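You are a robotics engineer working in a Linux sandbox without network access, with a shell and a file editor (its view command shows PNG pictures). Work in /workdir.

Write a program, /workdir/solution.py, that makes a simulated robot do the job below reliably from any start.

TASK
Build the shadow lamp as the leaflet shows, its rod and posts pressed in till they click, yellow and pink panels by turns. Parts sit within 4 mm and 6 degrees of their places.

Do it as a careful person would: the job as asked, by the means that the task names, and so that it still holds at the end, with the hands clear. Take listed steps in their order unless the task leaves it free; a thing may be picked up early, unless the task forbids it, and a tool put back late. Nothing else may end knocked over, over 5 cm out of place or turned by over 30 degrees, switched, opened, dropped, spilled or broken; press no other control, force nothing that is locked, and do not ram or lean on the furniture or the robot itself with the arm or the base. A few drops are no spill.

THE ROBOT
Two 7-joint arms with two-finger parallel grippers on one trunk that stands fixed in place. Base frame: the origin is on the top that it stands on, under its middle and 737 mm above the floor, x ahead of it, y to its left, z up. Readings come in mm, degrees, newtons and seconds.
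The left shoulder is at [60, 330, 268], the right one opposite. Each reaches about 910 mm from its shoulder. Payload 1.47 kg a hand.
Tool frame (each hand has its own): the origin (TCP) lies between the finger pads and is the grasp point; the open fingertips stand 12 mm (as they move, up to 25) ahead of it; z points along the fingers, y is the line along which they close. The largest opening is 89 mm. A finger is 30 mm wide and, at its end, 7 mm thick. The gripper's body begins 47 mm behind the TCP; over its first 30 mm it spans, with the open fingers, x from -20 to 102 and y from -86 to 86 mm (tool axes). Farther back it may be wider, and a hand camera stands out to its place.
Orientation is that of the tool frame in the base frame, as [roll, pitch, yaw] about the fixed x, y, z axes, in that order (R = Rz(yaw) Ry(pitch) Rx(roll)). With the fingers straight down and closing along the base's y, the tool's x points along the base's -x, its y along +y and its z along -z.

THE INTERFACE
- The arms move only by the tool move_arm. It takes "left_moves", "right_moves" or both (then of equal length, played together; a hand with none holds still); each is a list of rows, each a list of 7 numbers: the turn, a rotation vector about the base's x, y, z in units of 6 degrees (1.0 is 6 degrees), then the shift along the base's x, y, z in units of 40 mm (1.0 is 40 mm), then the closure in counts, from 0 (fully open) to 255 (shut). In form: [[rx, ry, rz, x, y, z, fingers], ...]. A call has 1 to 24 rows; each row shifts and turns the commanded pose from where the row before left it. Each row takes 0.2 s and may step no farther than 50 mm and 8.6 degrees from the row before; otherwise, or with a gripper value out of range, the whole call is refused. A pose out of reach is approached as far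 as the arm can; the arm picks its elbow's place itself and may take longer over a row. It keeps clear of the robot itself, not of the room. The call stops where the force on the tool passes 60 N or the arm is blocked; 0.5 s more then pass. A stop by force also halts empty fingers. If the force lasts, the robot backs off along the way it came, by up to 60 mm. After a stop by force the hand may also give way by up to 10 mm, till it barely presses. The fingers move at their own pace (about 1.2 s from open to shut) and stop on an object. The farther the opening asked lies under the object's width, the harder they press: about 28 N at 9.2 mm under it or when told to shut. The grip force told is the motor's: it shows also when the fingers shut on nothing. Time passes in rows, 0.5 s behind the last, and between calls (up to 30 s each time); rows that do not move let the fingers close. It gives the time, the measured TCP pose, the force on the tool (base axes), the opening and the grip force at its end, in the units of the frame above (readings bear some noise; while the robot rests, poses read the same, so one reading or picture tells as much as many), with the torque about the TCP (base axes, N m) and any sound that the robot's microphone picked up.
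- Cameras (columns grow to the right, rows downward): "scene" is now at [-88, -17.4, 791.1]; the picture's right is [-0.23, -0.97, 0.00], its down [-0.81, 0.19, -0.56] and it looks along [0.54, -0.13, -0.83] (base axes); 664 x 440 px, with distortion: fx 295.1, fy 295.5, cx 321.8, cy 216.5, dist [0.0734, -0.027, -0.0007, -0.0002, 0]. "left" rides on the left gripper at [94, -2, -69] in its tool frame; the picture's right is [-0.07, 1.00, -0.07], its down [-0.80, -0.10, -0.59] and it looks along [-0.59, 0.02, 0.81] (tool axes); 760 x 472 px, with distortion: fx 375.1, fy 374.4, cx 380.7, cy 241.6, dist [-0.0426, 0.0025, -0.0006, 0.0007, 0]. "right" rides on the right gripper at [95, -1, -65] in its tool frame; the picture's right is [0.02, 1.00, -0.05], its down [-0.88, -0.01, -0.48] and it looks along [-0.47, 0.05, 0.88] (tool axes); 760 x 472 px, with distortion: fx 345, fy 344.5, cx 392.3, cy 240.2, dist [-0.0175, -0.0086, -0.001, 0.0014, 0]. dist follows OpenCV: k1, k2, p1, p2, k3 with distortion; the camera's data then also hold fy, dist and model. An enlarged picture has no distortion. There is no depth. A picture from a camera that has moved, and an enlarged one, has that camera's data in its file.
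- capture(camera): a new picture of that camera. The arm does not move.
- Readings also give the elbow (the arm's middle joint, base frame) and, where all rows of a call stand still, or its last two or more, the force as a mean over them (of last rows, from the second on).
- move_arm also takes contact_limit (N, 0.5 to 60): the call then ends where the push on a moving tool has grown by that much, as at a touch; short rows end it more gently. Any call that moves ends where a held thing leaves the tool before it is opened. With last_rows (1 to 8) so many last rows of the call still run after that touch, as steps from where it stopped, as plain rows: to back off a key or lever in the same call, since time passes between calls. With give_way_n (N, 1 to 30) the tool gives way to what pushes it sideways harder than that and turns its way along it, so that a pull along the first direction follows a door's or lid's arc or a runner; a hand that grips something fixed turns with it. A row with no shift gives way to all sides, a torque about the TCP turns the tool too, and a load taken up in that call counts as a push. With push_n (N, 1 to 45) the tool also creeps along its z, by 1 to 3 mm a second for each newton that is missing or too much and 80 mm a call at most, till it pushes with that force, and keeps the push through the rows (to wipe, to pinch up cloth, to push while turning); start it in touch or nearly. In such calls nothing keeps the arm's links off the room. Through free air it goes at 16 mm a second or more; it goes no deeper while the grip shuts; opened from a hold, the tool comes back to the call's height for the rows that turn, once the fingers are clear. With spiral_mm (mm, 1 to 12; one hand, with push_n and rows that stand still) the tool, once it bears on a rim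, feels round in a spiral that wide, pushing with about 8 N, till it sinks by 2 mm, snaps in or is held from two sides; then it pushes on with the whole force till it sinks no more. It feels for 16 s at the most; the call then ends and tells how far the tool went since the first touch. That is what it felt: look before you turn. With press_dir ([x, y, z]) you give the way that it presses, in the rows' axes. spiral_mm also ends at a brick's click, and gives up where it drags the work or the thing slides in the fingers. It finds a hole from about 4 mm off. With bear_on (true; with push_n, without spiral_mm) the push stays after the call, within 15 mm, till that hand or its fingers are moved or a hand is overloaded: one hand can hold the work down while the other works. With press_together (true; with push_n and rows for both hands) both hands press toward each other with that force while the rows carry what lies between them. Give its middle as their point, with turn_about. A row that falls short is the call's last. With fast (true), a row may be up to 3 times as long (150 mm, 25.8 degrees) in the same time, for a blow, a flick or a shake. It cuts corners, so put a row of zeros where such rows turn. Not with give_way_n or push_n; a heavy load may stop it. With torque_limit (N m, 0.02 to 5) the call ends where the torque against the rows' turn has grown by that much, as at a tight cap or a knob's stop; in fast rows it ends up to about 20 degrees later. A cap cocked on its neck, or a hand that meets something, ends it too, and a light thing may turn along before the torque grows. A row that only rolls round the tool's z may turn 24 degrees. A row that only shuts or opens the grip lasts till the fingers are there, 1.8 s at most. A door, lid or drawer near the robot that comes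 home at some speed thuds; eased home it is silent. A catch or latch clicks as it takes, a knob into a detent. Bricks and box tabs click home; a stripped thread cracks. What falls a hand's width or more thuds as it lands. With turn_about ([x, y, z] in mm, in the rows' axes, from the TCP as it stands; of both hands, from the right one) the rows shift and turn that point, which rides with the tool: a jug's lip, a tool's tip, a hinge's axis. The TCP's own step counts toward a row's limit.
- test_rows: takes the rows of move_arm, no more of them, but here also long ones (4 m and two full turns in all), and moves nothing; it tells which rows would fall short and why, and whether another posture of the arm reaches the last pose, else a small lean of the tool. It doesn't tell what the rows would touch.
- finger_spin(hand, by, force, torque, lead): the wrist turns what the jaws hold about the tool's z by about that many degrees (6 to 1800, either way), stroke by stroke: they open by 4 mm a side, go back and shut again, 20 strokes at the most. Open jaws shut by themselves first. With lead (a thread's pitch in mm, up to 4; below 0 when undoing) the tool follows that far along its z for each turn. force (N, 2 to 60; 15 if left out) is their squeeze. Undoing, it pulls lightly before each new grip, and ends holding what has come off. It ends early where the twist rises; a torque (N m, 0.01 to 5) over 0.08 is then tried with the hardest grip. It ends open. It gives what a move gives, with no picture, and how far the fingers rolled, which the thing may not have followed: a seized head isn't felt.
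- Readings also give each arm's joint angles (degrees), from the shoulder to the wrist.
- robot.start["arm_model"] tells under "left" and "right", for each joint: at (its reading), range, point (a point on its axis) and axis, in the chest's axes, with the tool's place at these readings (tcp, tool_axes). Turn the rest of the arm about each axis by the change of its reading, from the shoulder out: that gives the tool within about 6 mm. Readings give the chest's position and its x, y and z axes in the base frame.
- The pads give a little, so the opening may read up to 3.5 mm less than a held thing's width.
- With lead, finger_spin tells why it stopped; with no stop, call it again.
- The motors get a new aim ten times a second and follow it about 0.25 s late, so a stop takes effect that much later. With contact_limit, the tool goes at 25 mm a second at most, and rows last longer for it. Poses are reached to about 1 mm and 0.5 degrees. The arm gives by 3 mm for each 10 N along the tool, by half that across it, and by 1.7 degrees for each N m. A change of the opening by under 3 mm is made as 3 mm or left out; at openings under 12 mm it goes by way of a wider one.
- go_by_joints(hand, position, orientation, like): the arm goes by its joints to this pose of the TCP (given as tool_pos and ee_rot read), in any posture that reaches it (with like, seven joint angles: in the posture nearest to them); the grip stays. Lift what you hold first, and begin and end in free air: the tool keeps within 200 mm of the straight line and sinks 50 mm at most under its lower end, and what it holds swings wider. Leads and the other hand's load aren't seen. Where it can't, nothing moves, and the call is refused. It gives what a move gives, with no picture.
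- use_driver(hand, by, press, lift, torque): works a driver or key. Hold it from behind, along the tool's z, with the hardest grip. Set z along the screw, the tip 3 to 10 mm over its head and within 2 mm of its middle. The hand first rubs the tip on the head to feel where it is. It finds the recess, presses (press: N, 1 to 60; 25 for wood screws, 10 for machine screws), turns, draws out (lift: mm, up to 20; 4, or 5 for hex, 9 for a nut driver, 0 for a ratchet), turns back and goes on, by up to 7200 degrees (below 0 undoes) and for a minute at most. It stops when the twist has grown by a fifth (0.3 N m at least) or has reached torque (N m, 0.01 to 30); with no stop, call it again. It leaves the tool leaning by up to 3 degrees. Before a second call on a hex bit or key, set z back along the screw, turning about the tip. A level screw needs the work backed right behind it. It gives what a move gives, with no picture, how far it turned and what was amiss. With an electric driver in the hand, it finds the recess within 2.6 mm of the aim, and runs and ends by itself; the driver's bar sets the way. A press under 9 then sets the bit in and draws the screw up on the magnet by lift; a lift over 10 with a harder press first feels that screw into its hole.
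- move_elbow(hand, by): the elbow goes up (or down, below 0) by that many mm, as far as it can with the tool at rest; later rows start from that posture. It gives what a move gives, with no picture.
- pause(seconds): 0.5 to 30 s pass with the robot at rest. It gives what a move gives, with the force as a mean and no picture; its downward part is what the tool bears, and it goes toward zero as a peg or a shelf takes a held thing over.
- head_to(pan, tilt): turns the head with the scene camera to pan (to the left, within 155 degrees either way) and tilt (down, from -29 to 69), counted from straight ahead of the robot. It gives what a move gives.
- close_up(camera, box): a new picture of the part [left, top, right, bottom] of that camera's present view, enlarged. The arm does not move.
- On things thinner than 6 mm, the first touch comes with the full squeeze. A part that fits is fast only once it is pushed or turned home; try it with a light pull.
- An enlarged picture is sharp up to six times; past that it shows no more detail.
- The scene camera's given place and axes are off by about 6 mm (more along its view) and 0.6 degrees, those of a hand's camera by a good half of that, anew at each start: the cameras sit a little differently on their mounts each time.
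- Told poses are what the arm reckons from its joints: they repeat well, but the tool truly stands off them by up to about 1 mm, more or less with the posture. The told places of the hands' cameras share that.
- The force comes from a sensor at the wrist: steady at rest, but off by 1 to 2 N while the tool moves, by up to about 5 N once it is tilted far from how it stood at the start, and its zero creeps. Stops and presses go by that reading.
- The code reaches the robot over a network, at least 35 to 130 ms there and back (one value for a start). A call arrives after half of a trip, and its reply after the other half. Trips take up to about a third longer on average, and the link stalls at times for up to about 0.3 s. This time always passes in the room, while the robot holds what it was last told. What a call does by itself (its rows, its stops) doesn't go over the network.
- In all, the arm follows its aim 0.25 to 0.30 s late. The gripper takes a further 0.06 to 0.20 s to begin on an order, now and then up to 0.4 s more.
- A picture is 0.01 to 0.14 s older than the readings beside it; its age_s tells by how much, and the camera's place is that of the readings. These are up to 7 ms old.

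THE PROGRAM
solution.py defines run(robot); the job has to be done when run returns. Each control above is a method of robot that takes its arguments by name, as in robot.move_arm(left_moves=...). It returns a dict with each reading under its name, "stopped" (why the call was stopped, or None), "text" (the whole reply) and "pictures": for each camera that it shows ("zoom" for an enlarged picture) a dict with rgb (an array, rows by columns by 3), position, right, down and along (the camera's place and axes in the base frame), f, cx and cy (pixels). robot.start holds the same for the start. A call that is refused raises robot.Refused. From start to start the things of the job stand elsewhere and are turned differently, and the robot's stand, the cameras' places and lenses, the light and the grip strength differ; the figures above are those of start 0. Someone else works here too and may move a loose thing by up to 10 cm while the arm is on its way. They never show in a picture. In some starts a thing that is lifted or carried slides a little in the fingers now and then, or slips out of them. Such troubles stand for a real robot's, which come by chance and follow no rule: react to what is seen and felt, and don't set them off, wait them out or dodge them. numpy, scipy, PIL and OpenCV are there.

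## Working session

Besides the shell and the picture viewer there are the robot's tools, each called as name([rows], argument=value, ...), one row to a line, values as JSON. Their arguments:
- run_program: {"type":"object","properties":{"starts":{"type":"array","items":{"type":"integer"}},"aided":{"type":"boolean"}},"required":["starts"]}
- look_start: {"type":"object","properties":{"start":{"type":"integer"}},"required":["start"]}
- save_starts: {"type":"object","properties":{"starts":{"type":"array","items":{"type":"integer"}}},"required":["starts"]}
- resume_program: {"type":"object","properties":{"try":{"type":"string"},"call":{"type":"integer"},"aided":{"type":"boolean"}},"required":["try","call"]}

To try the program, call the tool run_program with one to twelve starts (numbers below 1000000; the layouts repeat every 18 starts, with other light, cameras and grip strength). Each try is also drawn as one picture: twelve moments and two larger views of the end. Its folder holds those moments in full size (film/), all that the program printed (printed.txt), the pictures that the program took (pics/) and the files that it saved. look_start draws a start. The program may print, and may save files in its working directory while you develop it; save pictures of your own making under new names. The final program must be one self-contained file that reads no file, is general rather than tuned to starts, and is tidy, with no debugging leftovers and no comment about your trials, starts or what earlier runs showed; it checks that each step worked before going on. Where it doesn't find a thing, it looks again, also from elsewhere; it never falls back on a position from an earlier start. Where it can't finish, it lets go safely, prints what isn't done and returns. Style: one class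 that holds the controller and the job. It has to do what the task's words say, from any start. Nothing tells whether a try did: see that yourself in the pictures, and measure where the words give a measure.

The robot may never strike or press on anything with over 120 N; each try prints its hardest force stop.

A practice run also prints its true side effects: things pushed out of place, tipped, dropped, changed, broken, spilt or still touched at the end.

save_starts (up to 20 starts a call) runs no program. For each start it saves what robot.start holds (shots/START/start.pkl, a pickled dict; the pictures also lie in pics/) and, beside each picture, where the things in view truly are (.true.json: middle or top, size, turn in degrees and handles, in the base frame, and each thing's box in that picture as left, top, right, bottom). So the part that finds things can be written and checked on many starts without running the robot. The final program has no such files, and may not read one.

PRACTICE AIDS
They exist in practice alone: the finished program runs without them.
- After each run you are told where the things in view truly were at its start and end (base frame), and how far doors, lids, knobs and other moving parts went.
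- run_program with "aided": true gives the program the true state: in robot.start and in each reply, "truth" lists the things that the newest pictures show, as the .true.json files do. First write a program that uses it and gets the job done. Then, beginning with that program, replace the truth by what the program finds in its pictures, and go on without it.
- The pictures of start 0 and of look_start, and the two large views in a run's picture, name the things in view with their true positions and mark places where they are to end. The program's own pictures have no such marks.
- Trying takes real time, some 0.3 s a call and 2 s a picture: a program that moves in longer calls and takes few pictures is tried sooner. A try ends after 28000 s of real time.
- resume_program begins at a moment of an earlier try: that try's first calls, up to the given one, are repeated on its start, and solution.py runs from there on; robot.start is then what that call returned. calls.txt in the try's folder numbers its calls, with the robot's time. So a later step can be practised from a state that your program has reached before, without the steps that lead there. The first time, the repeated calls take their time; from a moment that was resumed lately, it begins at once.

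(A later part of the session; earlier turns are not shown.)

```bash
cd /workdir && cat src/c_*.py
```

```text
# ---------------------------------------------------------------- seeing

CELL = 1.5
COARSE_TO_FINE = [8, 6, 4, 3, 2, 1.4, 1, 0.7, 0.5, 0.4]


def make_view(picture, correction=np.eye(4), solids=merged().solids, slack=1e-4):
    """A picture with its camera's pose, true to within slack, and the solids (fingers) before it."""
    axes = np.transpose([picture['right'], picture['down'], picture['along']])
    return Record(image=np.asarray(picture['rgb']), blurred={}, solids=solids, slack=slack,
                  pose=frame(axes, picture['position']) @ correction, dist=picture.get('dist'),
                  focal=np.array([picture['f'], picture.get('fy', picture['f'])]),
                  centre=np.array([picture['cx'], picture['cy']]) - 0.5)


def blurred(view, sigma):
    if sigma not in view.blurred:
        view.blurred[sigma] = cv2.GaussianBlur(view.image.astype(np.float32), (0, 0), sigma)
    return view.blurred[sigma]


def project(view, points):
    q = (np.asarray(points, float) - view.pose[:3, 3]) @ view.pose[:3, :3]
    depth = np.maximum(q[..., 2], 1.0)
    x, y = q[..., 0] / depth, q[..., 1] / depth
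    if view.dist is not None:
        k1, k2, p1, p2 = view.dist[:4]
        r2 = np.minimum(x * x + y * y, 2.6)
        g = 1 + k1 * r2 + k2 * r2 * r2 + 2 * np.clip(p1 * y + p2 * x, -0.1, 0.1)
        x, y = x * g + p2 * r2, y * g + p1 * r2
    return np.stack([x, y], -1) * view.focal + view.centre


def in_picture(view, pixels, border=3):
    return ((pixels > border) & (pixels < np.array(view.image.shape[1::-1]) - 1 - border)).all(-1)


def sample(image, pixels):
    flat = pixels.reshape(-1, 2).astype(np.float32)
    padded = np.vstack([flat, np.zeros((-len(flat) % 1024 + 1024, 2), np.float32)])
    out = cv2.remap(image, padded.reshape(-1, 1024, 2), None, cv2.INTER_LINEAR,
                    borderMode=cv2.BORDER_REPLICATE)
    return out.reshape((-1,) + image.shape[2:])[:len(flat)].reshape(pixels.shape[:-1] + image.shape[2:])


def chroma(colours):
    return (colours + 4.0) / (colours + 4.0).sum(-1, keepdims=True)


def outline(shape, eye):
    """Points and tangents of the edges and silhouettes that an eye sees, in the shape's frame."""
    rows = [shape.edges]
    if abs(eye[1]) > 0.12 * np.linalg.norm(eye):
        rows.append(shape.prints)
    centres, radii, slopes = shape.rounds[:, :3], shape.rounds[:, 3], shape.rounds[:, 4]
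    e = eye - centres
    cosine = (radii + slopes * e[:, 2]) / np.maximum(np.hypot(e[:, 0], e[:, 1]), 1e-6)
    for side in (-1, 1):
        a = np.arctan2(e[:, 1], e[:, 0]) + side * np.arccos(np.clip(cosine, -1, 1))
        out = np.c_[np.cos(a), np.sin(a), 0 * a]
        rows.append(np.c_[centres + radii[:, None] * out,
                          unit(slopes[:, None] * out + UP)][np.abs(cosine) < 0.97])
    rows = np.vstack(rows)
    return rows[~hidden(rows[:, :3], eye, shape.solids)]


def in_sight(view, points, others, skin=0.1):
    """Which points the picture shows, with neither fingers nor the other parts before them."""
    eye, pixels = view.pose[:3, 3], project(view, points)
    seen = in_picture(view, pixels) & ~hidden(points, eye, view.solids)
    for other in others:
        spread = project(view, apply(other.pose, other.shape.edges[:, :3]))
        near = seen & ((pixels > spread.min(0) - 15) & (pixels < spread.max(0) + 15)).all(1)
        if near.any():
            seen[near] = ~hidden(points[near], eye, solids_at(other.pose, other.shape.solids), skin)
    return seen


def probe(view, shape, pose, others, reach):
    """The picture's edges to both sides of each outline point: their offsets and their weights."""
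    eye = view.pose[:3, 3]
    rows = outline(shape, apply(inverse(pose), eye))
    rows = rows[in_sight(view, apply(pose, rows[:, :3]), others)]
    if len(rows) < 4:
        return None
    points = apply(pose, rows[:, :3])
    pixels = project(view, points)
    along = unit(project(view, points + 0.1 * rows[:, 3:] @ pose[:3, :3].T) - pixels)
    across = along[:, ::-1] * [-1, 1]
    density = view.focal[0] / ((points - eye) @ view.pose[:3, 2])
    step = np.maximum(0.5, reach * density / 4)
    blur = 0.8 * 2.0 ** np.clip(np.round(np.log2(np.median(step))), 0, 2)
    offsets = step[:, None] * np.arange(-13, 14)
    lines = pixels[:, None] + offsets[..., None] * across[:, None]
    a, b, c = (sample(blurred(view, blur), lines + k * 1.5 * blur * along[:, None]) for k in (-1, 0, 1))
    mean = (a + b + c) / 3
    rise = np.linalg.norm(mean[:, 2:] - mean[:, :-2], axis=2) * blur / (2 * step[:, None])
    before, peak, after = rise[:, :-2], rise[:, 1:-1], rise[:, 2:]
    strength = (peak - np.linalg.norm(c - a, axis=2)[:, 2:-2] / 2 - 0.3).clip(0)
    strength *= (peak >= before) & (peak > after)
    between = np.clip(0.5 * (before - after) / np.minimum(before - 2 * peak + after, -1e-6), -1, 1)
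    slope = ((project(view, points[:, None] + 0.1 * np.eye(3)) - pixels[:, None]) * across[:, None]).sum(2)
    offsets = (offsets[:, 2:-2] + between * step[:, None]) / density[:, None]
    weights, width = strength / (strength + 5), np.maximum(reach, 0.7 / density)
    return Record(points=points, slope=10 * slope / density[:, None], offsets=offsets, weights=weights,
                  width=width, votes=(weights * np.exp(-0.5 * (offsets / width[:, None]) ** 2)).sum(1))


def fit(shape, pose, views, leeway, reaches, others=(), anchor=None, pivot=None):
    """Moves a shape from the expected pose until its outline lies on the pictures' edges.

    leeway tells how far it may be turned and shifted, about the anchor's axes, and how many percent
    larger it may be. With a pivot (in the camera's frame), the camera's turn about it is found too.
    """
    anchor = pose if anchor is None else anchor
    seat = [1e-4] * 6 if pivot is None else [0.25, 0.25, 0.2, 0.15, 0.15, 0.3]
    hinge = frame(place=ORIGIN if pivot is None else pivot)
    slack = np.repeat([view.slack for view in views], 3)
    prior = np.r_[(list(leeway) + [1e-4])[:7], seat, slack] ** -2.0
    x = np.zeros(len(prior))
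    found = Record(pose=pose, support=0.0, count=0, size=1.0, seat=np.eye(4), strain=0.0)
    for reach in reaches:
        body, probes, blocks = scaled(shape, found.size), [], []
        for i, view in enumerate(views):
            own = slice(13 + 3 * i, 16 + 3 * i)
            camera = view.pose @ found.seat @ frame(place=x[own])
            p = probe(Record(**{**vars(view), 'pose': camera}), body, found.pose, others, reach)
            if p:
                rows = np.zeros((len(p.points), len(x)))
                rows[:, :3] = np.radians(np.cross(p.points - apply(anchor, x[3:6]), p.slope)) @ anchor[:3, :3]
                rows[:, 3:6] = p.slope @ anchor[:3, :3]
                rows[:, 6] = ((p.points - found.pose[:3, 3]) * p.slope).sum(1) / 100
                rows[:, 7:10] = -np.radians(np.cross(p.points - (camera @ hinge)[:3, 3], p.slope)) @ camera[:3, :3]
                rows[:, 10:13] = rows[:, own] = -p.slope @ camera[:3, :3]
                probes.append(p)
                blocks.append(rows)
        if not probes:
            break
        jacobian, start = np.vstack(blocks), x.copy()
        offsets, weights, width = (np.concatenate([getattr(p, key) for p in probes])
                                   for key in ('offsets', 'weights', 'width'))
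        for _ in range(6):
            misses = offsets - (jacobian @ (x - start))[:, None]
            votes = weights * np.exp(-0.5 * (misses / width[:, None]) ** 2) + 1e-12
            total = votes.sum(1)
            trust = total / (total + 0.12)
            weighted = jacobian.T * (trust / width ** 2)
            x = x + np.linalg.solve(weighted @ jacobian + np.diag(prior),
                                    weighted @ ((votes * misses).sum(1) / total) - prior * x)
        found = Record(pose=anchor @ twist(x[:6]) @ inverse(anchor) @ pose, size=1 + x[6] / 100,
                       seat=hinge @ twist(x[7:13]) @ inverse(hinge), count=len(trust),
                       support=trust.sum() / (len(trust) + 4), strain=np.sqrt((prior * x * x)[:6].sum()))
    return found


def refit(shape, pose, views, leeway, others, anchor=None):
    """Fits a shape that is either just where it is expected or a few mm from there."""
    return best(fit(shape, pose, views, leeway, COARSE_TO_FINE[first:] + [0.3], others, anchor=anchor)
                for first in (3, 5, 7))


def likeness(shape, pose, views, others):
    """How clearly the pictures show a shape's outline just at this pose."""
    probes = [probe(view, shape, pose, others, 0.3 + 0.4 * view.slack) for view in views]
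    votes = np.concatenate([p.votes for p in probes if p] + [np.zeros(4)])
    return np.mean(1.5 * votes / (votes + 0.5))


def likeliest(shape, fits, views, others):
    """The fit that the pictures bear out best; in doubt the first."""
    return fits[np.argmax([likeness(shape, found.pose, views, others) + 0.02 * (found is fits[0]) for found in fits])]


def fit_in_hand(shape, tool, held, views, others):
    """Fits a part that is in the fingers: where it was, slid from there or swung about the pads."""
    pads, fits = tool @ frame(place=UP * 12), []
    for slide, tilt in [(0, 0)] + [(s, 0) for s in range(-6, 26, 2)] + [(0, t) for t in (-6, -3, 3, 6)]:
        guess = raised(pads @ twist([0, tilt, 0, 0, 0, 0]) @ inverse(pads) @ tool @ held, -slide)
        fits.append(fit(shape, guess, views, [0.3, 0.7, 0.05, 0.3, 0.4, 0.6 if fits else 0.3],
                        [1.4, 1, 0.7, 0.5, 0.3, 0.2], others, anchor=pads))
    return likeliest(shape, fits, views, others)


def edge_field(image):
    """Edge directions as doubled angles, of length one where an edge is clear."""
    gx, gy = (cv2.Sobel(image, -1, dx, 1 - dx, scale=1 / 8) for dx in (1, 0))
    xx, yy, xy = (np.einsum('ijk,ijk->ij', a, b) for a, b in ((gx, gx), (gy, gy), (gx, gy)))
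    return np.dstack([yy - xx, -2 * xy]) / (xx + yy + 12)[..., None]


def open_to_view(view, points):
    """Pixels of a grid of points, and which of them lie in the picture and clear of the fingers."""
    pixels, coarse = project(view, points), points[::6, ::6]
    covered = hidden(coarse.reshape(-1, 3), view.pose[:3, 3], view.solids, -2).reshape(coarse.shape[:2])
    return pixels, in_picture(view, pixels) & (cv2.resize(np.float32(covered), points.shape[1::-1]) == 0)


def level_edges(views, grid, height):
    """The edges that the views agree on in a level plane over the grid."""
    total, count = 0.0, 1.0
    for view in views:
        pixels, seen = open_to_view(view, grid + UP * height)
        total = total + edge_field(sample(blurred(view, 0.8), pixels)) * seen[..., None]
        count = count + seen[..., None]
    return np.float32(total / count)


def upright_edges(views, grid, radius, low, high):
    """How well the views agree on an upright cylinder's two sides at each point of the grid."""
    total, count = 0.0, 1.0
    for view in views:
        field = edge_field(blurred(view, 0.8))
        away = (grid - view.pose[:3, 3]) * [1, 1, 0]
        beside = unit(np.cross(away, UP)) * radius
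        seen = np.linalg.norm(away, axis=2) > 50
        seen &= open_to_view(view, grid + UP * low)[1] & open_to_view(view, grid + UP * high)[1]
        sides = []
        for side in (-1, 1):
            foot, top = (project(view, (grid + side * beside + UP * z)[seen]) for z in (low, high))
            dx, dy = unit(top - foot).T
            mean = sum(sample(field, foot + t * (top - foot)) for t in np.linspace(0, 1, 10)) / 10
            sides.append(mean[:, 0] * (dx * dx - dy * dy) + mean[:, 1] * 2 * dx * dy)
        score = np.zeros(seen.shape)
        score[seen] = 0.7 * np.min(sides, axis=0) + 0.3 * np.max(sides, axis=0)
        total, count = total + score, count + seen
    return np.float32(total / count)


def top_view(views, grid):
    """The colours that most views see at the grid's points."""
    layers = []
    for view in views:
        pixels, seen = open_to_view(view, grid)
        layers.append(np.where(seen[..., None], sample(blurred(view, 0.8), pixels), np.inf))
    layers = np.sort(layers, axis=0)
    middle = np.take_along_axis(layers, np.isfinite(layers).sum(0, keepdims=True) // 2, axis=0)[0]
    return np.float32(np.nan_to_num(middle, posinf=0))


def stamped(score, offsets, weights):
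    """The weighted mean of a map over offsets (mm) from each of its cells."""
    cells = np.round(offsets[:, :2] / CELL).astype(int)
    half = np.abs(cells).max()
    kernel = np.zeros((2 * half + 1, 2 * half + 1), np.float32)
    np.add.at(kernel, (half + cells[:, 1], half + cells[:, 0]), np.divide(weights, len(cells)))
    return cv2.filter2D(score, -1, kernel, borderType=cv2.BORDER_CONSTANT)


def matched(field, edges, pose):
    """How well level edges at a pose fit an edge field, when shifted to each of its cells."""
    offsets, angles = apply(pose, edges[:, :3]), 2 * np.radians(bearing(edges[:, 3:] @ pose[:3, :3].T))
    return stamped(field[..., 0], offsets, np.cos(angles)) + stamped(field[..., 1], offsets, np.sin(angles))


def peaks(board, grid, poses, maps, count):
    """Poses at the highest peaks of the maps, of which there is one for each pose on the board."""
    maps = np.array(maps)
    top = maps.max(0)
    rows, columns = np.nonzero(top >= cv2.dilate(top, np.ones((5, 5))))
    order = np.argsort(-top[rows, columns])[:count]
    return [frame(board[:3, :3], grid[r, c]) @ poses[maps[:, r, c].argmax()]
            for r, c in zip(rows[order], columns[order])]


def standing_guesses(kind, shape, size, views, board, grid):
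    """Likely poses of the parts of one kind that stand upright on the board."""
    if kind in STICKS:
        radius, top = (4.8, 140) if kind == 'post' else (2.85, 113)
        return peaks(board, grid, [np.eye(4)], [upright_edges(views, grid, radius * size, 40, top * size)], 26)
    height, symmetry, count = dict(base=(23.2, 60, 2), roof=(7.2, 60, 3), drum=(68, 1, 3), ring=(15.4, 1, 2),
                                   holder=(29.3, 1, 18), stand=(18, 180, 60), panel=(136.5, 180, 24))[kind]
    field = level_edges(views, grid, height * size)
    edges = shape.edges[np.abs(shape.edges[:, 2] - height * size) < 2.5]
    poses = frame(about_z(np.arange(0, symmetry, 3)))
    maps = [matched(field, edges, pose) for pose in poses]
    if kind == 'panel':
        sides = upright_edges(views, grid, 0, 25, 130 * size)
        for score, pose in zip(maps, poses):
            a, b = (stamped(sides, apply(pose, [[x * size, 0, 0]]), 1) for x in (-26, 26))
            score += np.minimum(a, b) + (a + b) / 2
    return peaks(board, grid, poses, maps, count)


def white_spots(colours, board, grid):
    white = cv2.blur(colours.min(2), (15, 15))
    around = np.uint8(np.abs(np.hypot(*np.mgrid[-24:25, -24:25]) - 23) < 1)
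    return peaks(board, grid, [np.eye(4)], [white - cv2.dilate(white, around)], 2)


def leaning_guesses(level_guesses):
    """Poses at the guesses: on the board, beside it and leaning on its edge."""
    leans = [twist([*polar(20, a), 0, 0, -5]) for a in range(0, 360, 90)]
    return [pose @ lean for pose in level_guesses
            for lean in [np.eye(4), frame(place=-BOARD_THICKNESS * UP)] + leans]


def edge_rays(view):
    """The sight rays to both ends of each long straight edge in a picture."""
    detector = cv2.createLineSegmentDetector(cv2.LSD_REFINE_STD, 0.8, 0.8, 1.2)
    found = [detector.detect(np.ascontiguousarray(view.image[..., c]))[0] for c in range(3)]
    ends = np.vstack([f.reshape(-1, 2, 2) for f in found if f is not None] + [30 * np.eye(2)[None]])
    ends = ends[np.linalg.norm(ends[:, 1] - ends[:, 0], axis=1) > 28]
    ends = ends[distinct(ends.reshape(-1, 4), 5, 400)]
    flat = cv2.undistortPoints((ends.reshape(-1, 1, 2) - view.centre) / view.focal, np.eye(3), np.array(view.dist))
    return unit(np.c_[flat[:, 0], np.ones(len(flat))] @ view.pose[:3, :3].T).reshape(-1, 2, 3)


def distinct(rows, radius, count):
    """The indices of the first rows that lie no nearer than the radius to an earlier one of them."""
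    left, kept = np.arange(len(rows)), []
    while len(left) and len(kept) < count:
        kept.append(left[0])
        left = left[np.linalg.norm(rows[left] - rows[left[0]], axis=1) > radius]
    return kept


def agreement(views, points, tangents):
    """How well the views' edges run along each row of points."""
    total, count = 0.0, 1.0
    for view in views:
        if 'edges' not in view.blurred:
            view.blurred['edges'] = edge_field(blurred(view, 0.8))
        pixels = project(view, points)
        dx, dy = np.moveaxis(unit(project(view, points + tangents) - pixels), -1, 0)
        field, seen = sample(view.blurred['edges'], pixels), in_picture(view, pixels)
        total = total + (seen * (field[..., 0] * (dx * dx - dy * dy) + field[..., 1] * 2 * dx * dy)).mean(-1)
        count = count + seen.mean(-1)
    return total / count


def straight_edges(views, board, known):
    """Both ends of the straight edges over the table that the views agree on and no known ball covers."""
    rays, lines = [edge_rays(view) for view in views], []
    for (first, a), (second, b) in itertools.permutations(zip(views, rays), 2):
        eye, other = first.pose[:3, 3], second.pose[:3, 3]
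        normals = unit(np.cross(b[:, 0], b[:, 1]))
        slant = np.einsum('iek,jk->ije', a, normals)
        depth = (normals @ (other - eye))[:, None] / np.copysign(np.abs(slant) + 1e-9, slant)
        i, j = np.nonzero(((np.abs(slant) > 0.2) & (depth > 150) & (depth < 560)).all(2))
        ends = eye + depth[i, j, :, None] * a[i]
        chord = b[j, 1] - b[j, 0]
        along = np.einsum('iek,ik->ie', unit(ends - other) - b[j, :1], chord) / (chord ** 2).sum(1)[:, None]
        lines.append(ends[np.diff(along.clip(0, 1))[:, 0] > 0.6 * np.maximum(1, np.diff(along)[:, 0])])
    lines = np.vstack(lines)
    on_board, length = apply(inverse(board), lines), np.linalg.norm(lines[:, 1] - lines[:, 0], axis=1)
    lines = lines[(np.abs(on_board - UP * 80) < [520, 340, 97]).all((1, 2)) & (length > 35) & (length < 165)]
    points = lines[:, :1] + np.linspace(0.05, 0.95, 12)[:, None] * np.diff(lines, axis=1)
    distances, nearest = cKDTree(known[:, :3]).query(points, 2)
    new = (distances < known[nearest, 3] + 5).any(2).mean(1) < 0.6
    lines, points = lines[new], points[new]
    lines = lines[np.argsort(-agreement(views, points, unit(np.diff(lines, axis=1))))]
    lines = lines[distinct(np.sort(lines, axis=1).reshape(-1, 6), 8, 900)]
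    way = unit(np.diff(lines, axis=1))[:, None]
    points = lines.mean(1)[:, None, None] + np.linspace(-200, 200, 80).reshape(20, 4, 1) * way
    goes_on = agreement(views, points, way)
    goes_on = goes_on > 0.45 * goes_on[:, 9:11].mean(1, keepdims=True)
    length = 20 * (goes_on[:, 10:].cumprod(1) + goes_on[:, 9::-1].cumprod(1)).sum(1)
    return lines[length < 200][:300]


def fallen_guesses(kind, shape, lines, views):
    """Likely poses of a part of this kind whose side is one of the straight edges."""
    rows = outline(shape, np.array([0, 400, 60.0]))
    rows = rows[::1 + len(rows) // 90]
    radius = shape.edges[:, 0].max()
    length = shape.edges[shape.edges[:, 0] > 0.95 * radius, 2].max() if kind != 'rod' else shape.edges[:, 2].max()
    poses, scores = [], []
    for a, b in lines:
        near = nearest_views(views, (a + b) / 2, 5)
        spare = max(0, length - np.linalg.norm(b - a))
        slides = np.arange(-2, spare + 5, 3) if kind in STICKS else (0, spare)
        rolls, sides = (range(-80, 81, 10), (-1, 1)) if kind == 'panel' else ((0,), (-1, 1))
        roll, side, slide = combinations(rolls, sides, slides)
        tries = []
        for foot, head in [(a, b), (b, a)][:1 if kind == 'panel' else 2]:
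            z = unit(head - foot)
            x = unit(np.cross(np.mean([view.pose[:3, 3] for view in near], axis=0) - foot, z))
            tries.append(frame(np.c_[x, np.cross(z, x), z] @ about_z(roll), foot)
                         @ frame(place=np.c_[side * radius, 0 * side, -slide]))
        tries = np.vstack(tries)
        score = agreement(near, apply(tries, rows[:, :3]), rows[:, 3:] @ np.swapaxes(tries[:, :3, :3], 1, 2))
        poses.append(tries[score.argmax()])
        scores.append(score.max())
    poses = np.reshape(poses, (-1, 4, 4))[np.argsort(scores)[::-1]]
    return list(poses[distinct(apply(poses, [ORIGIN, UP * length]).reshape(-1, 6), 9, 30)])


def nearest_views(views, point, count):
    views = [view for view in views if in_picture(view, project(view, point))] or views
    return sorted(views, key=lambda view: np.linalg.norm(view.pose[:3, 3] - point))[:count]


def pinkness(panel, views, others):
    """Blue's share against green's on a panel's paper."""
    spots = np.transpose(combinations([-19, 19], [-2.2, 2.2], range(30, 125, 10)))
    colours = [sample(view.image, project(view, points[in_sight(view, points, others)]))
               for view in views for points in [apply(panel.pose, spots)]
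               if abs(unit(apply(inverse(panel.pose), view.pose[:3, 3]))[1]) > 0.15]
    colours = np.vstack(colours + [[100, 100, 70]]) + 1.0
    return np.median(colours[:, 2] / colours[:, 1])


def own_support(part, views, others):
    """How much of a part's outline shows where no other part can account for the edges."""
    votes = [np.zeros(40)]
    for view in nearest_views(views, middle_of(part), 10):
        p = probe(view, part.shape, part.pose, (), 0.6)
        if p:
            votes.append(p.votes[in_sight(view, 3 * p.points - 2 * view.pose[:3, 3], others, -1.5)])
    votes = np.concatenate(votes)
    return np.mean(votes / (votes + 0.12))


def middle_of(part):
    return apply(part.pose, UP * part.shape.edges[:, 2].max() / 2)


def end_for_end(part):
    return part.pose @ twist([180, 0, 0, 0, 0, part.shape.edges[:, 2].max()])


def is_lying(part):
    return part.kind in SLENDER and part.pose[2, 2] < 0.7


def overlap(a, b):
    """Whether part a would be within part b; parts that stand upright don't even touch."""
    upright = min(a.pose[2, 2], b.pose[2, 2]) > 0.999
    balls = a.shape.balls[a.shape.balls[:, 2] >= upright * np.median(a.shape.balls[:, 2])]
    least = (2 if upright else -4.5) if a.kind in STICKS else (-4 if upright else -6.5)
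    return load_gap(a.pose[None], balls, balls_at(b.pose, b.shape.balls))[0] < least


def find_board(view):
    """Where the red base and the wooden board under it roughly are, from the head's picture."""
    cell = 4
    x, y = np.meshgrid(np.arange(0, 1100, cell), np.arange(-700, 700, cell))
    grid = np.dstack([x, y, 0.0 * x + 20])
    hue = chroma(sample(blurred(view, 0.8), project(view, grid)))
    r = np.hypot(*np.mgrid[-30:31, -30:31]) * cell
    disc, band = r < 70, (r > 100) & (r < 120)
    red = cv2.filter2D(np.clip(hue[..., 0] - hue[..., 1], 0.1, 0.35), -1, disc / disc.sum() - band / band.sum())
    row, column = np.unravel_index(red.argmax(), red.shape)
    base = grid[row, column] * [1, 1, 0]
    wood = np.median(hue[np.abs(np.linalg.norm(grid - base, axis=2) - 114) < 12], axis=0)
    wooden = np.float32(np.exp(-0.5 * ((hue - wood) ** 2).sum(2) / 0.04 ** 2))
    boards = []
    for angle in range(0, 180, 2):
        warp = cv2.getRotationMatrix2D((float(column), float(row)), angle, 1)
        warp[:, 2] += [150 - column, 150 - row]
        cover = cv2.blur(cv2.warpAffine(wooden, warp, (300, 300)), tuple(2 * BOARD // cell))[120:180, 120:180]
        j, i = np.unravel_index(cover.argmax(), cover.shape)
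        boards.append((cover.max(), frame(about_z(angle), base) @ frame(place=np.array([i - 30, j - 30, 0]) * cell)))
    return base, max(boards, key=lambda b: b[0])[1]


def best(fits):
    return max(fits, key=lambda found: found.support)
```

```bash
cd /workdir && cat src/d_*.py src/m_*.py
```

```text
# ---------------------------------------------------------------- the robot's build

def arm_posture(shoulder, poses):
    """How an arm with its elbow up holds these tool poses."""
    x, z = poses[..., :3, 0], poses[..., :3, 2]
    flange = poses[..., :3, 3] - 247 * z - shoulder
    forearm = unit(unit(flange * [1, 1, 0]) - 0.3 * UP)
    crank = unit(forearm - (forearm * z).sum(-1, keepdims=True) * z)
    wrist = flange - 76 * crank
    spin = np.arctan2((np.cross(x, crank) * z).sum(-1), (crank * x).sum(-1))
    stretch = np.linalg.norm(wrist, axis=-1)
    along = ((stretch ** 2 + 298 ** 2 - 351 ** 2) / (2 * stretch)).clip(-298, 298)[..., None]
    elbow = along * unit(wrist) + np.sqrt(298 ** 2 - along ** 2) * unit(np.cross(wrist, np.cross(UP, wrist)))
    return Record(stretch=stretch, spin=np.degrees(spin), elbow=elbow, bearing=bearing(flange),
                  radius=(wrist * unit(flange * [1, 1, 0])).sum(-1), bend=angle_between(forearm, z))


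def reach_margin(shoulder, poses):
    """How far tool poses lie inside the arm's range; below zero they are outside."""
    arm = arm_posture(shoulder, poses)
    return np.min([640 - arm.stretch, arm.stretch - 190, arm.radius - 110,
                   2 * (155 - np.abs(arm.spin)), 2 * (arm.bend - 15), 2 * (135 - arm.bend)], axis=0)


def sweep(shoulder, start, goal, step):
    """Poses from start to goal, turning the way round that the last joint allows."""
    swings = [swing(-UP, pose[:3, 2]) for pose in (start, goal)]
    yaws = [bearing(rotation(-s) @ pose[:3, 0]) for s, pose in zip(swings, (start, goal))]
    shift = goal[:3, 3] - start[:3, 3]
    short = wrap(yaws[1] - yaws[0])
    for turn in (short, short - np.copysign(360, short)):
        angle = abs(turn) + np.linalg.norm(swings[1] - swings[0])
        n = int(max(np.linalg.norm(shift) / step, angle / 8.2)) + 1
        t = np.arange(1, n + 1)[:, None] / n
        turns = rotation(swings[0] + t * (swings[1] - swings[0])) @ tool_turn(yaws[0] + t[:, 0] * turn)
        poses = frame(turns, start[:3, 3] + t * shift)
        spins = arm_posture(shoulder, np.vstack([start[None], poses])).spin
        if abs(short) < 20 or np.abs(np.diff(spins)).max() < 180:
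            break
    return poses


def steps_along(poses):
    poses = np.array(poses)
    turns = turn_vector(poses[1:, :3, :3] @ np.swapaxes(poses[:-1, :3, :3], 1, 2))
    return np.c_[turns, np.diff(poses[:, :3, 3], axis=0)]


def within_reach(shoulder, poses):
    """The poses, each drawn toward the shoulder or pushed from it as far as the arm needs."""
    poses = np.array(poses)
    for _ in range(80):
        arm = arm_posture(shoulder, poses)
        way = 1.0 * ((arm.stretch < 200) | (arm.radius < 115)) - (arm.stretch > 641)
        if not way.any():
            break
        poses[..., :3, 3] += 3 * way[..., None] * about_z(arm.bearing)[..., 0]
    return poses


def drawn_back(opening):
    """How far the fingertips stand behind the place that they have when shut."""
    return np.interp(opening, [45, 58, 75, 89], [0, 1.9, 6, 11.6])


def hand_boxes(opening):
    """The hand as boxes in its tool frame, fingers first: rows of middle and half size."""
    w, back = opening / 2, drawn_back(opening)
    finger = [(15, w, w + 7, -19, FINGERTIP), (9.5, w + 7, w + 14, -19, 13), (10, w, w + 21, -19, -3),
              (15, w, w + 33, -36, -19), (15, w, 55 + 0.85 * w, -50, -36)]
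    spans = [(-x, x, *sorted([side * y0, side * y1]), z0 - back, z1 - back)
             for x, y0, y1, z0, z1 in finger for side in (-1, 1)]
    spans += [(-24, 24, -55 - 0.7 * w, 55 + 0.7 * w, -77, -47), (-33, 33, -55, 55, -120, -77),
              (-40, 40, -55, 55, -160, -120), (-60, 0, -32, 32, -128, -83), (-55, 55, -55, 55, -340, -160),
              (66, 116, -23, 23, -112, -57), (0, 90, -20, 20, -130, -66)]
    spans = np.reshape(spans, (-1, 3, 2))
    return np.hstack([spans.mean(2), np.diff(spans)[..., 0] / 2])


def hand_solids(tool, opening, count):
    return solids_at(tool, np.array([block(b[:3], b[3:]) for b in hand_boxes(opening)[:count]]))


def hand_balls(tool, opening):
    return balls_at(tool, merged(*[slab(b[:3], b[3:], step=max(7, b[3:].min())) for b in hand_boxes(opening)]).balls)


def hand_bottom(poses, opening):
    """The lowest point of each of the hand's boxes, at each pose."""
    boxes = hand_boxes(opening)
    return apply(poses, boxes[:, :3])[..., 2] - np.abs(poses[:, 2, :3]) @ boxes[:, 3:].T


def hand_gap(poses, opening, balls):
    """The least distance, up to 40 mm, between the hand at each pose and the balls."""
    local = np.float32(apply(inverse(poses), balls[:, :3]))
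    radii = np.broadcast_to(np.float32(balls[:, 3]), local.shape[:2])
    near = (np.abs(local - np.float32([28, 0, -158])) < np.float32([128, 135, 222]) + radii[..., None]).all(2)
    gaps = np.full(near.shape, 40, np.float32)
    points, least = local[near], np.inf
    for box in np.float32(hand_boxes(opening)):
        least = np.minimum(least, ((np.abs(points - box[:3]) - box[3:]).clip(0) ** 2).sum(1))
    gaps[near] = np.sqrt(least) - radii[near]
    return gaps.min(1, initial=40)


def load_gap(poses, load, balls):
    """The least distance, up to 40 mm, between balls that ride at each pose and the fixed balls."""
    distances, nearest = cKDTree(balls[:, :3]).query(apply(poses, load[:, :3]))
    return (distances - balls[nearest, 3] - load[:, 3]).min(1).clip(None, 40)


def balls_at(pose, balls):
    return np.c_[apply(pose, balls[:, :3]), balls[:, 3]]


def ball_chain(a, b, radius, n):
    return np.c_[segment(a, b, n)[:, :3], np.full(n, radius)]


def column(shoulder):
    """Balls that cover an arm's column and, as it stands when parked, its shoulder joint."""
    axle = polar(95, 90 - np.copysign(25, shoulder[1]))
    return np.vstack([ball_chain(shoulder * [1, 1, 0], shoulder + UP * 60, 76, 16),
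                      ball_chain(shoulder - axle, shoulder + axle, 76, 8)])


# ---------------------------------------------------------------- the controller and the job

HIGH = 350
ELBOW_ROOM = 90
HOPELESS = 400
OutOfReach = OverflowError

# How each kind is handled. It is gripped at the height `grip`, `ahead` of the TCP, where it is `width`
# thick, with the fingertips above `floor`. The hand measures it from `look` above that grip, clears its
# top at `clear` and draws off by `leave`. It meets its seat's rim at `entry` above the seat, is in under
# `home`, and is let go at `drop`.
HANDLING = dict(
    rod=Record(grip=107, ahead=13, floor=90, width=5.7, opening=15, look=45, clear=28, leave=45, lean=1.0,
               entry=11.4, home=5, drop=0, symmetry=15, tilts=range(-30, 31, 10), offsets=(0, -6, 6)),
    ring=Record(grip=9, ahead=18, floor=2.5, width=39.5, opening=52, look=70, clear=24, leave=95, lean=1.5,
                entry=108.6, home=60, drop=36, symmetry=15, tilts=range(-40, 41, 10), offsets=(0,)),
    drum=Record(grip=77, ahead=17, floor=70.5, width=17.3, opening=30, look=70, clear=20, leave=60, lean=0.1,
                entry=14, home=9.5, drop=0, symmetry=15, tilts=range(-20, 21, 10), offsets=(0,)),
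    post=Record(grip=131, ahead=10, floor=110, width=9.6, opening=19, look=62, clear=45, leave=62, lean=0.3,
                entry=11.4, home=5, drop=0, symmetry=15, tilts=range(-30, 31, 10), offsets=(0, -6, 6)),
    panel=Record(grip=122, ahead=12, floor=104, width=4, opening=15, look=54, clear=36, leave=66, lean=0.1,
                 entry=13.3, home=4, drop=0, symmetry=180, tilts=range(-35, 36, 5), offsets=(0, -8, 8)),
    roof=Record(grip=41, ahead=15, floor=31, width=21.2, opening=34, look=90, clear=28, leave=80, lean=0.1,
                entry=13.5, home=3, drop=0, symmetry=60, tilts=range(-20, 21, 10), offsets=(0,)))

# What has fallen over is lifted by its sides and then passed to the other hand.
LIFTING = {kind: Record(grip=60, width=width, opening=width + 11, look=90, clear=28, leave=90, lean=1.0,
                        symmetry=HANDLING[kind].symmetry)
           for kind, width in dict(rod=5.7, post=9.6, panel=53.6).items()}


def by_its_sides(part):
    return part.rule == LIFTING.get(part.kind)


def gripped(part, pose):
    """A part's pose in the tool frame once the closing pads have centred and squared it."""
    pivot = apply(pose, UP * apply(inverse(pose), UP * 15)[2])
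    if part.kind == 'panel' and not by_its_sides(part):
        turn = rotation(swing(pose[:3, 1], pose[:3, 1] * [0, 1, 0]))
    else:
        turn = rotation(swing(pose[:3, 2], pose[:3, 2] * [1, 0, 1]))
    return frame(turn, pivot * [1, 0, 1]) @ shifted(pose, -pivot)


class LampBuilder:
    def __init__(self, robot):
        self.robot, self.reply = robot, robot.start
        chest = np.array(robot.start['chest position'])
        self.shoulder = {hand: chest + robot.start['arm_model'][hand]['point'][0] for hand in HANDS}
        self.closure = {hand: 0 for hand in HANDS}
        self.camera = {name: make_view(robot.start['pictures'][name]) for name in HANDS + ('scene',)}
        self.correction = {name: np.eye(4) for name in self.camera}
        for hand in HANDS:
            self.camera[hand].pose = inverse(self.pose(hand)) @ self.camera[hand].pose
        self.fixtures = np.vstack([ball_chain(ORIGIN, UP * 800, 65, 30), *map(column, self.shoulder.values())])
        self.leaflet = np.zeros((0, 4))
        self.loose, self.built, self.holders, self.failures, self.feet = [], [], [], [], []
        self.base = self.board = self.shapes = self.size = self.busy = self.giver = self.load = self.attempt = None
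        self.clicked, self.surveys = False, 0

    # ------------------------------------------------------------ moving

    def pose(self, hand):
        turn = Rotation.from_euler('xyz', self.reply[hand + '_ee_rot'], degrees=True)
        return frame(turn.as_matrix(), self.reply[hand + '_tool_pos'])

    def force(self, hand):
        return np.array(self.reply[hand + '_force'])

    def width(self, hand):
        return self.reply[hand + '_grip_width']

    def require(self, condition, trouble, kind=RuntimeError):
        if not condition:
            raise kind(trouble)

    def rows(self, hand, steps):
        return [[*map(float, np.divide(step, [6, 6, 6, 40, 40, 40])), self.closure[hand]] for step in steps]

    def send(self, hand, steps, **limits):
        """Plays steps (turn in degrees, shift in mm); False if something stopped them."""
        rows = self.rows(hand, steps)
        for i in range(0, len(rows), 24):
            self.reply = self.robot.move_arm(**{hand + '_moves': rows[i:i + 24]}, **limits)
            self.clicked |= any(sound in str(self.reply.get('heard')) for sound in ('snap', 'click'))
            if self.reply['stopped']:
                return False
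        return True

    def move(self, hand, *goals, step=46, rest=0, **limits):
        path = [self.pose(hand)]
        for goal in goals:
            path += list(sweep(self.shoulder[hand], path[-1], goal, step))
        return self.send(hand, steps_along(path + path[-1:] * rest), **limits)

    def check_reach(self, hand, *goals):
        path = [self.pose(hand)]
        for goal in goals:
            path += list(sweep(self.shoulder[hand], path[-1], goal, 25))
        reply = self.robot.test_rows(**{hand + '_moves': self.rows(hand, steps_along(path))})
        self.require('fall short' not in reply['text'], 'the arm does not reach there', OutOfReach)

    def grip(self, hand, opening):
        self.closure[hand] = int(np.clip(round((89.6 - opening) / 0.351), 0, 255))
        self.send(hand, np.zeros((2, 6)))

    def is_at(self, hand, goal, tolerance=4):
        error = inverse(goal) @ self.pose(hand)
        return max(np.linalg.norm(error[:3, 3]), 2 * np.linalg.norm(turn_vector(error[:3, :3]))) < tolerance

    def swing_to(self, hand, goal, swivel=0):
        """Goes by the joints to a pose high above the work, ending with the elbow up."""
        arm, side = arm_posture(self.shoulder[hand], goal), 1 if hand == 'right' else -1
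        lean = np.interp(arm.stretch, [250, 640], [-60, 30])
        like = [side * arm.bearing + swivel, lean, -0.7 * swivel, 90 - lean, -0.5 * swivel, arm.bend + 15, -side * arm.spin]
        angles = Rotation.from_matrix(goal[:3, :3]).as_euler('xyz', degrees=True)
        try:
            self.reply = self.robot.go_by_joints(hand=hand, position=goal[:3, 3].tolist(),
                                                 orientation=angles.tolist(), like=list(map(float, like)))
        except self.robot.Refused:
            self.move(hand, *self.leg(hand, self.pose(hand), goal))

    def leg(self, hand, start, goal):
        return within_reach(self.shoulder[hand], sweep(self.shoulder[hand], start, goal, 36))

    def obstacles(self, skip=None):
        things = [p for p in self.loose + self.built + self.holders + [self.base] if p and p is not skip]
        hands = [hand_balls(self.pose(self.giver), self.width(self.giver))] if self.giver else []
        return np.vstack([self.fixtures, self.leaflet, *hands] + [balls_at(p.pose, p.shape.balls) for p in things])

    def route(self, hand, goal):
        """Poses that lead up, across at the lowest clear height, and down to the goal."""
        start, balls = self.pose(hand), self.obstacles()
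        load = self.load and balls_at(self.load.held, self.load.shape.balls)
        for height in np.arange(min(HIGH, max(start[2, 3], goal[2, 3])), HIGH + 70, 15):
            a, b = at_least(start, height), at_least(goal, height)
            across = within_reach(self.shoulder[hand], [a, *sweep(self.shoulder[hand], a, b, 12)])
            if ((load is None or load_gap(across, load, balls).min() > 22)
                    and hand_gap(across, self.width(hand), balls).min() > 14):
                break
        legs = [self.leg(hand, p, q) for p, q in ((start, a), (a, b), (b, goal)) if not np.allclose(p, q)]
        return [pose for leg in legs for pose in (*leg, leg[-1], leg[-1])][:-2] + [goal]

    def travel(self, hand, goal):
        if self.busy not in (None, hand):
            self.park(self.busy)
        self.busy, start = hand, self.pose(hand)
        spin = np.ptp(arm_posture(self.shoulder[hand], np.array([start, goal])).spin)
        if not self.load and (spin > 50 or abs(self.reply[hand + '_joint angles'][2]) > 35):
            self.move(hand, *self.leg(hand, start, at_least(start, HIGH)))
            self.swing_to(hand, within_reach(self.shoulder[hand], at_least(goal, HIGH)))
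        self.require(self.move(hand, *self.route(hand, goal), rest=1), 'the arm was stopped on its way')
        if not self.is_at(hand, goal):
            self.move(hand, goal, rest=1)
        self.require(self.is_at(hand, goal), 'the arm fell short', OutOfReach)

    def park(self, hand):
        outward = 25 if hand == 'left' else -25
        self.move(hand, *self.leg(hand, self.pose(hand), at_least(self.pose(hand), HIGH + 20)))
        self.swing_to(hand, frame(tool_turn(outward), self.shoulder[hand] * [1, 1, 0] + polar(270, outward, 400)), 55)
        self.busy = None

    # ------------------------------------------------------------ looking

    def look(self, name, points=None, margin=12, slack=1e-4):
        """A picture from a camera, enlarged to what surrounds the points if there are any."""
        camera, hand = self.camera[name], name if name in HANDS else self.busy or HANDS[0]
        tool = self.pose(hand)
        if points is None:
            picture = self.robot.capture(camera=name)['pictures'][name]
        else:
            around = (np.reshape(points, (-1, 1, 3)) + margin * np.vstack([np.eye(3), -np.eye(3)])).reshape(-1, 3)
            size = np.array(camera.image.shape[1::-1])
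            pixels = project(camera, apply(inverse(tool), around) if name == hand else around).clip(0, size)
            half = size / 2 * np.clip((np.ptp(pixels, axis=0) / size).max(), 0.18, 0.9)
            middle = np.clip((pixels.min(0) + pixels.max(0)) / 2, half, size - half)
            box = [int(v) for v in (*(middle - half), *(middle + half))]
            picture = self.robot.close_up(camera=name, box=box)['pictures']['zoom']
        solids = hand_solids(tool, self.width(hand), 8 if name == hand else None)
        return make_view(picture, self.correction[name], solids, slack)

    def go_and_see(self, hand, target, earlier, distance=400):
        """Takes a picture of the target from another side than the earlier views did."""
        eye, shoulder = self.camera[hand].pose[:3, 3], self.shoulder[hand]
        turns = tool_turn(*combinations(range(0, 360, 15), range(-15, 50, 10)))
        poses = frame(turns, target - turns @ (eye + distance * unit(np.array([-0.35, 0, 1]))))
        poses = poses[(reach_margin(shoulder, poses) > 15) & (poses[:, 2, 3] > (360 if self.load else 315))]
        self.require(len(poses), 'there is no place to look from')
        sights = apply(poses, eye) - target
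        novelty = np.min([angle_between(sights, view.pose[:3, 3] - target) for view in earlier]
                         + [np.full(len(poses), 40)], axis=0)
        merit = (novelty - 0.6 * np.abs(angle_between(sights, UP) - 22)
                 - 0.03 * np.abs(arm_posture(shoulder, poses).spin) + hand_gap(poses, 89, self.fixtures))
        self.travel(hand, poses[merit.argmax()])
        return self.look(hand, slack=0.5)

    def nearer_hand(self, target):
        if self.load:
            return self.busy
        return min(HANDS, key=lambda hand: abs(np.linalg.norm((target - self.shoulder[hand])[:2]) - 440))

    def correct_camera(self, name, by, views):
        self.correction[name] = self.correction[name] @ by
        for view in views + [self.camera[name]]:
            view.pose = view.pose @ by

    def calibrate(self, hand, target):
        """Finds how the camera truly sits, by its own fingers and by the base seen from four sides."""
        camera, views, close = self.camera[hand], [], []
        for _ in range(4):
            views.append(self.go_and_see(hand, target + UP * 30, views))
            close.append(self.look(hand, target + UP * 20, 130, 0.5))
        fingers = best(fit(fingers_shape(self.width(hand)), frame(place=guess),
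                           [Record(**{**vars(view), 'pose': camera.pose, 'solids': camera.solids, 'slack': 1e-4}) for view in views],
                           [0.2, 0.2, 0.2, 5, 5, 6], COARSE_TO_FINE[2:] + [0.25], anchor=camera.pose)
                       for guess in (ORIGIN, [4, 0, 4], [-4, 0, -4], [0, 5, 0], [0, -5, 0]))
        self.require(fingers.support > 0.5, 'the camera does not see its fingers')
        self.correct_camera(hand, inverse(fingers.pose @ camera.pose) @ camera.pose, views + close)
        base = best(fit(SHAPES['base'], frame(about_z(15 * i), target), [view], [0.01, 0.01, 10, 15, 15, 15],
                        [12] + COARSE_TO_FINE[:7]) for view in close[:2] for i in range(4))
        base = fit(SHAPES['base'], base.pose, close, [0.003, 0.003, 5, 15, 15, 15, 4], COARSE_TO_FINE,
                   pivot=apply(inverse(camera.pose), UP * 8))
        self.require(base.support > 0.55, 'the base was not found')
        self.correct_camera(hand, base.seat, views)
        return base, views

    def find_workplace(self):
        """Finds the board, the base and the kit's size; gives the views that were taken for it."""
        middle, self.board = find_board(self.look('scene'))
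        overview = self.look('scene', middle + UP * 20, 120)
        nearer = self.nearer_hand(middle)
        bases, views = zip(*[self.calibrate(hand, middle) for hand in sorted(HANDS, key=nearer.__eq__)])
        self.size = np.mean([base.size for base in bases])
        self.shapes = {kind: scaled(shape, self.size) for kind, shape in SHAPES.items()}
        self.base = Record(kind='base', shape=self.shapes['base'], pose=bases[-1].pose)
        self.board = shifted(self.board, np.mean([base.pose[:3, 3] for base in bases], axis=0) - middle)
        seen = best(fit(self.base.shape, shifted(self.base.pose, middle - self.base.pose[:3, 3] + polar(8, a)),
                        [overview], [0.3, 0.3, 0.5, 12, 12, 12], COARSE_TO_FINE) for a in range(0, 360, 60))
        self.correct_camera('scene', inverse(seen.pose @ inverse(self.base.pose) @ overview.pose) @ overview.pose, [])
        return views[0] + views[1]

    def views_of(self, target, count=4):
        views = []
        for _ in range(count):
            views.append(self.go_and_see(self.nearer_hand(target), target, views))
        return views
```

```bash
cd /workdir && cat src/n_*.py
```

```text
    def find_parts(self, views):
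        """Finds the base in the views and, unless a part is in the hand, all that is not in its seat."""
        x, y = np.meshgrid(np.arange(-430, 430, CELL), np.arange(-240, 240, CELL))
        grid = apply(self.board, np.dstack([x, y, 0 * x]))
        colours = top_view(views, grid + UP * 10)
        if not len(self.leaflet):
            self.find_leaflet(colours)

        def standing(kind):
            return standing_guesses(kind, self.shapes[kind], self.size, views, self.board, grid)

        for base in itertools.islice(self.candidates('base', standing('base'), views), 1):
            self.set_base(base.pose)
        if self.load:
            return
        self.feet += [part.pose[:3, 3] for part in self.loose]
        self.loose, self.holders = [], []
        self.built = [part for part in self.built if part.kind in STICKS + ('ring',) or self.sits(part, views)]
        for kind in filter(self.missing, KIT):
            guesses = standing(kind)
            if kind == 'ring':
                guesses = leaning_guesses(guesses + white_spots(colours, self.board, grid))
            for part in itertools.islice(self.candidates(kind, guesses, views, kind == 'ring'), self.missing(kind)):
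                self.add(part, views)
        for kind in filter(self.missing, reversed(HANDLING)):
            guesses = [self.base.pose @ seat for name, seats in self.steps() if name.endswith(kind)
                       for seat in self.vacant(seats)]
            if kind in SLENDER:
                known = np.vstack([self.obstacles(), self.leaflet[self.leaflet[:, 2] > 50] + [0, 0, 0, 30]])
                guesses += fallen_guesses(kind, self.shapes[kind], straight_edges(views, self.board, known), views)
            else:
                guesses += leaning_guesses([raised(pose, z) for pose in standing(kind) for z in (0, 20)])
            for part in itertools.islice(self.candidates(kind, guesses, views, True), self.missing(kind) + 2):
                if self.missing(kind):
                    self.inspect(part)

    def missing(self, kind):
        return KIT[kind][0] - sum(part.kind == kind for part in self.loose + self.built + self.holders + [self.base])

    def candidates(self, kind, guesses, views, may_lean=False):
        """Yields the parts that the views show at the guesses, the clearest first."""
        shape, parts = self.shapes[kind], []
        leeway, reaches = ([5, 5, 6, 4, 4, 4], [4, 3, 2]) if may_lean else ([0.1, 0.1, 3, 2, 2, 0.3], [2])
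        for pose in guesses:
            part = Record(kind=kind, name=kind, shape=shape, pose=pose)
            if may_lean or self.is_free(part):
                found = fit(shape, pose, nearest_views(views, middle_of(part), 9), leeway, reaches + [1.2, 0.6],
                            self.others(part) if may_lean else (), anchor=frame(pose[:3, :3], middle_of(part)))
                part.pose, part.support = found.pose, found.support
                parts.append(part)
        parts.sort(key=lambda part: -part.support)
        parts = [parts[i] for i in distinct(np.array([part.pose.ravel() for part in parts]), 2, len(parts))]
        while parts := [part for part in parts if self.is_free(part)]:
            for part in parts:
                part.support = own_support(part, views, self.others(part))
            parts.sort(key=lambda part: part.support)
            if parts[-1].support < (0.3 if may_lean else KIT[kind][1]):
                return
            yield parts.pop()

    def add(self, part, views):
        if part.kind == 'panel':
            part.name = 'pink panel' if pinkness(part, views, self.others(part)) > 0.7 else 'yellow panel'
        part.rule = (LIFTING if is_lying(part) else HANDLING).get(part.kind)
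        (self.loose if part.rule else self.holders).append(part)

    def inspect(self, part):
        """Looks closely at what seems to be a stray part: whether it is one, and which end is its foot."""
        middle, views = middle_of(part), []
        hand = self.nearer_hand(middle)
        for _ in range(3):
            self.go_and_see(hand, middle, views)
            views.append(self.look(hand, apply(part.pose, part.shape.edges[:, :3]), 25, 0.5))
        others = self.others(part) + self.holders + [self.base]
        poses = [part.pose] + [end_for_end(part)] * (part.kind in STICKS)
        fits = [refit(part.shape, pose @ frame(place=UP * z), views, [3, 3, 5, 3, 3, 4], others,
                      frame(pose[:3, :3], middle)) for pose in poses for z in (0, -5, 5, -13, 13)]
        found = best(fits)
        part.pose = found.pose
        if part.kind == 'panel':
            turned = end_for_end(part)
            vacated = [foot for foot in self.feet
                       if all(np.linalg.norm(foot - other.pose[:3, 3]) > 8 for other in self.loose)]
            part.pose = min(part.pose, turned, key=lambda pose: 150 * pose[2, 2] * -abs(pose[2, 2]) + min(
                [np.linalg.norm((foot - pose[:3, 3])[:2]) for foot in vacated], default=0))
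        if found.support > 0.5:
            self.add(part, views)

    def in_seat(self, part, seat):
        offset = inverse(self.base.pose @ seat) @ part.pose
        turned = wrap(bearing(offset[:3, 0]), HANDLING[part.kind].symmetry)
        return (np.abs(offset[:3, 3]).max() < (6 if part.kind in STICKS else 4.5) and abs(turned) < 8
                and angle_between(offset[:3, 2], UP) < 6)

    def sits(self, part, views):
        """Whether the views show a part in its seat, as far as they show that place at all."""
        seat, others = self.base.pose @ part.seat, self.others(part) + [self.base]
        views = nearest_views(views, seat[:3, 3], 6)
        fits = [refit(part.shape, raised(seat, z), views, [2, 2, 1, 0.5, 0.5, 2], others) for z in (0, 10)]
        found = likeliest(part.shape, fits, views, others)
        part.pose = found.pose
        return found.count < 40 or (found.support > 0.35 and self.in_seat(part, part.seat))

    def find_leaflet(self, colours):
        """The leaflet leans away from that long side of the board beyond which there is print."""
        ink = np.abs(np.diff(cv2.blur(colours, (5, 5))[:, 150:-150], axis=1))
        side = 1 if ink[-30:].mean() > ink[:30].mean() else -1
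        x, z = combinations(range(-300, 301, 20), range(0, 261, 20))
        y = side * (BOARD[1] + 5 + 0.5 * z)
        self.leaflet = balls_at(self.board, np.c_[x, y, z, np.full(len(x), 18)])

    def is_free(self, part):
        """Whether a supposed part stands clear of those that are already found."""
        known = self.others(part) if part.kind in HANDLING else self.holders + [self.base]
        return part.kind == 'base' or not any(overlap(part, other) for other in known)

    def others(self, part):
        return [other for other in self.loose + self.built if other is not part]

    def set_base(self, pose):
        """Takes a new pose of the base, with its corners counted as before; what is built goes along."""
        turned = bearing(pose[:3, 0]) - bearing(self.base.pose[:3, 0])
        self.base.pose = pose @ frame(about_z(wrap(turned, 60) - turned))
        for part in self.built:
            part.pose = self.base.pose @ part.seat
```

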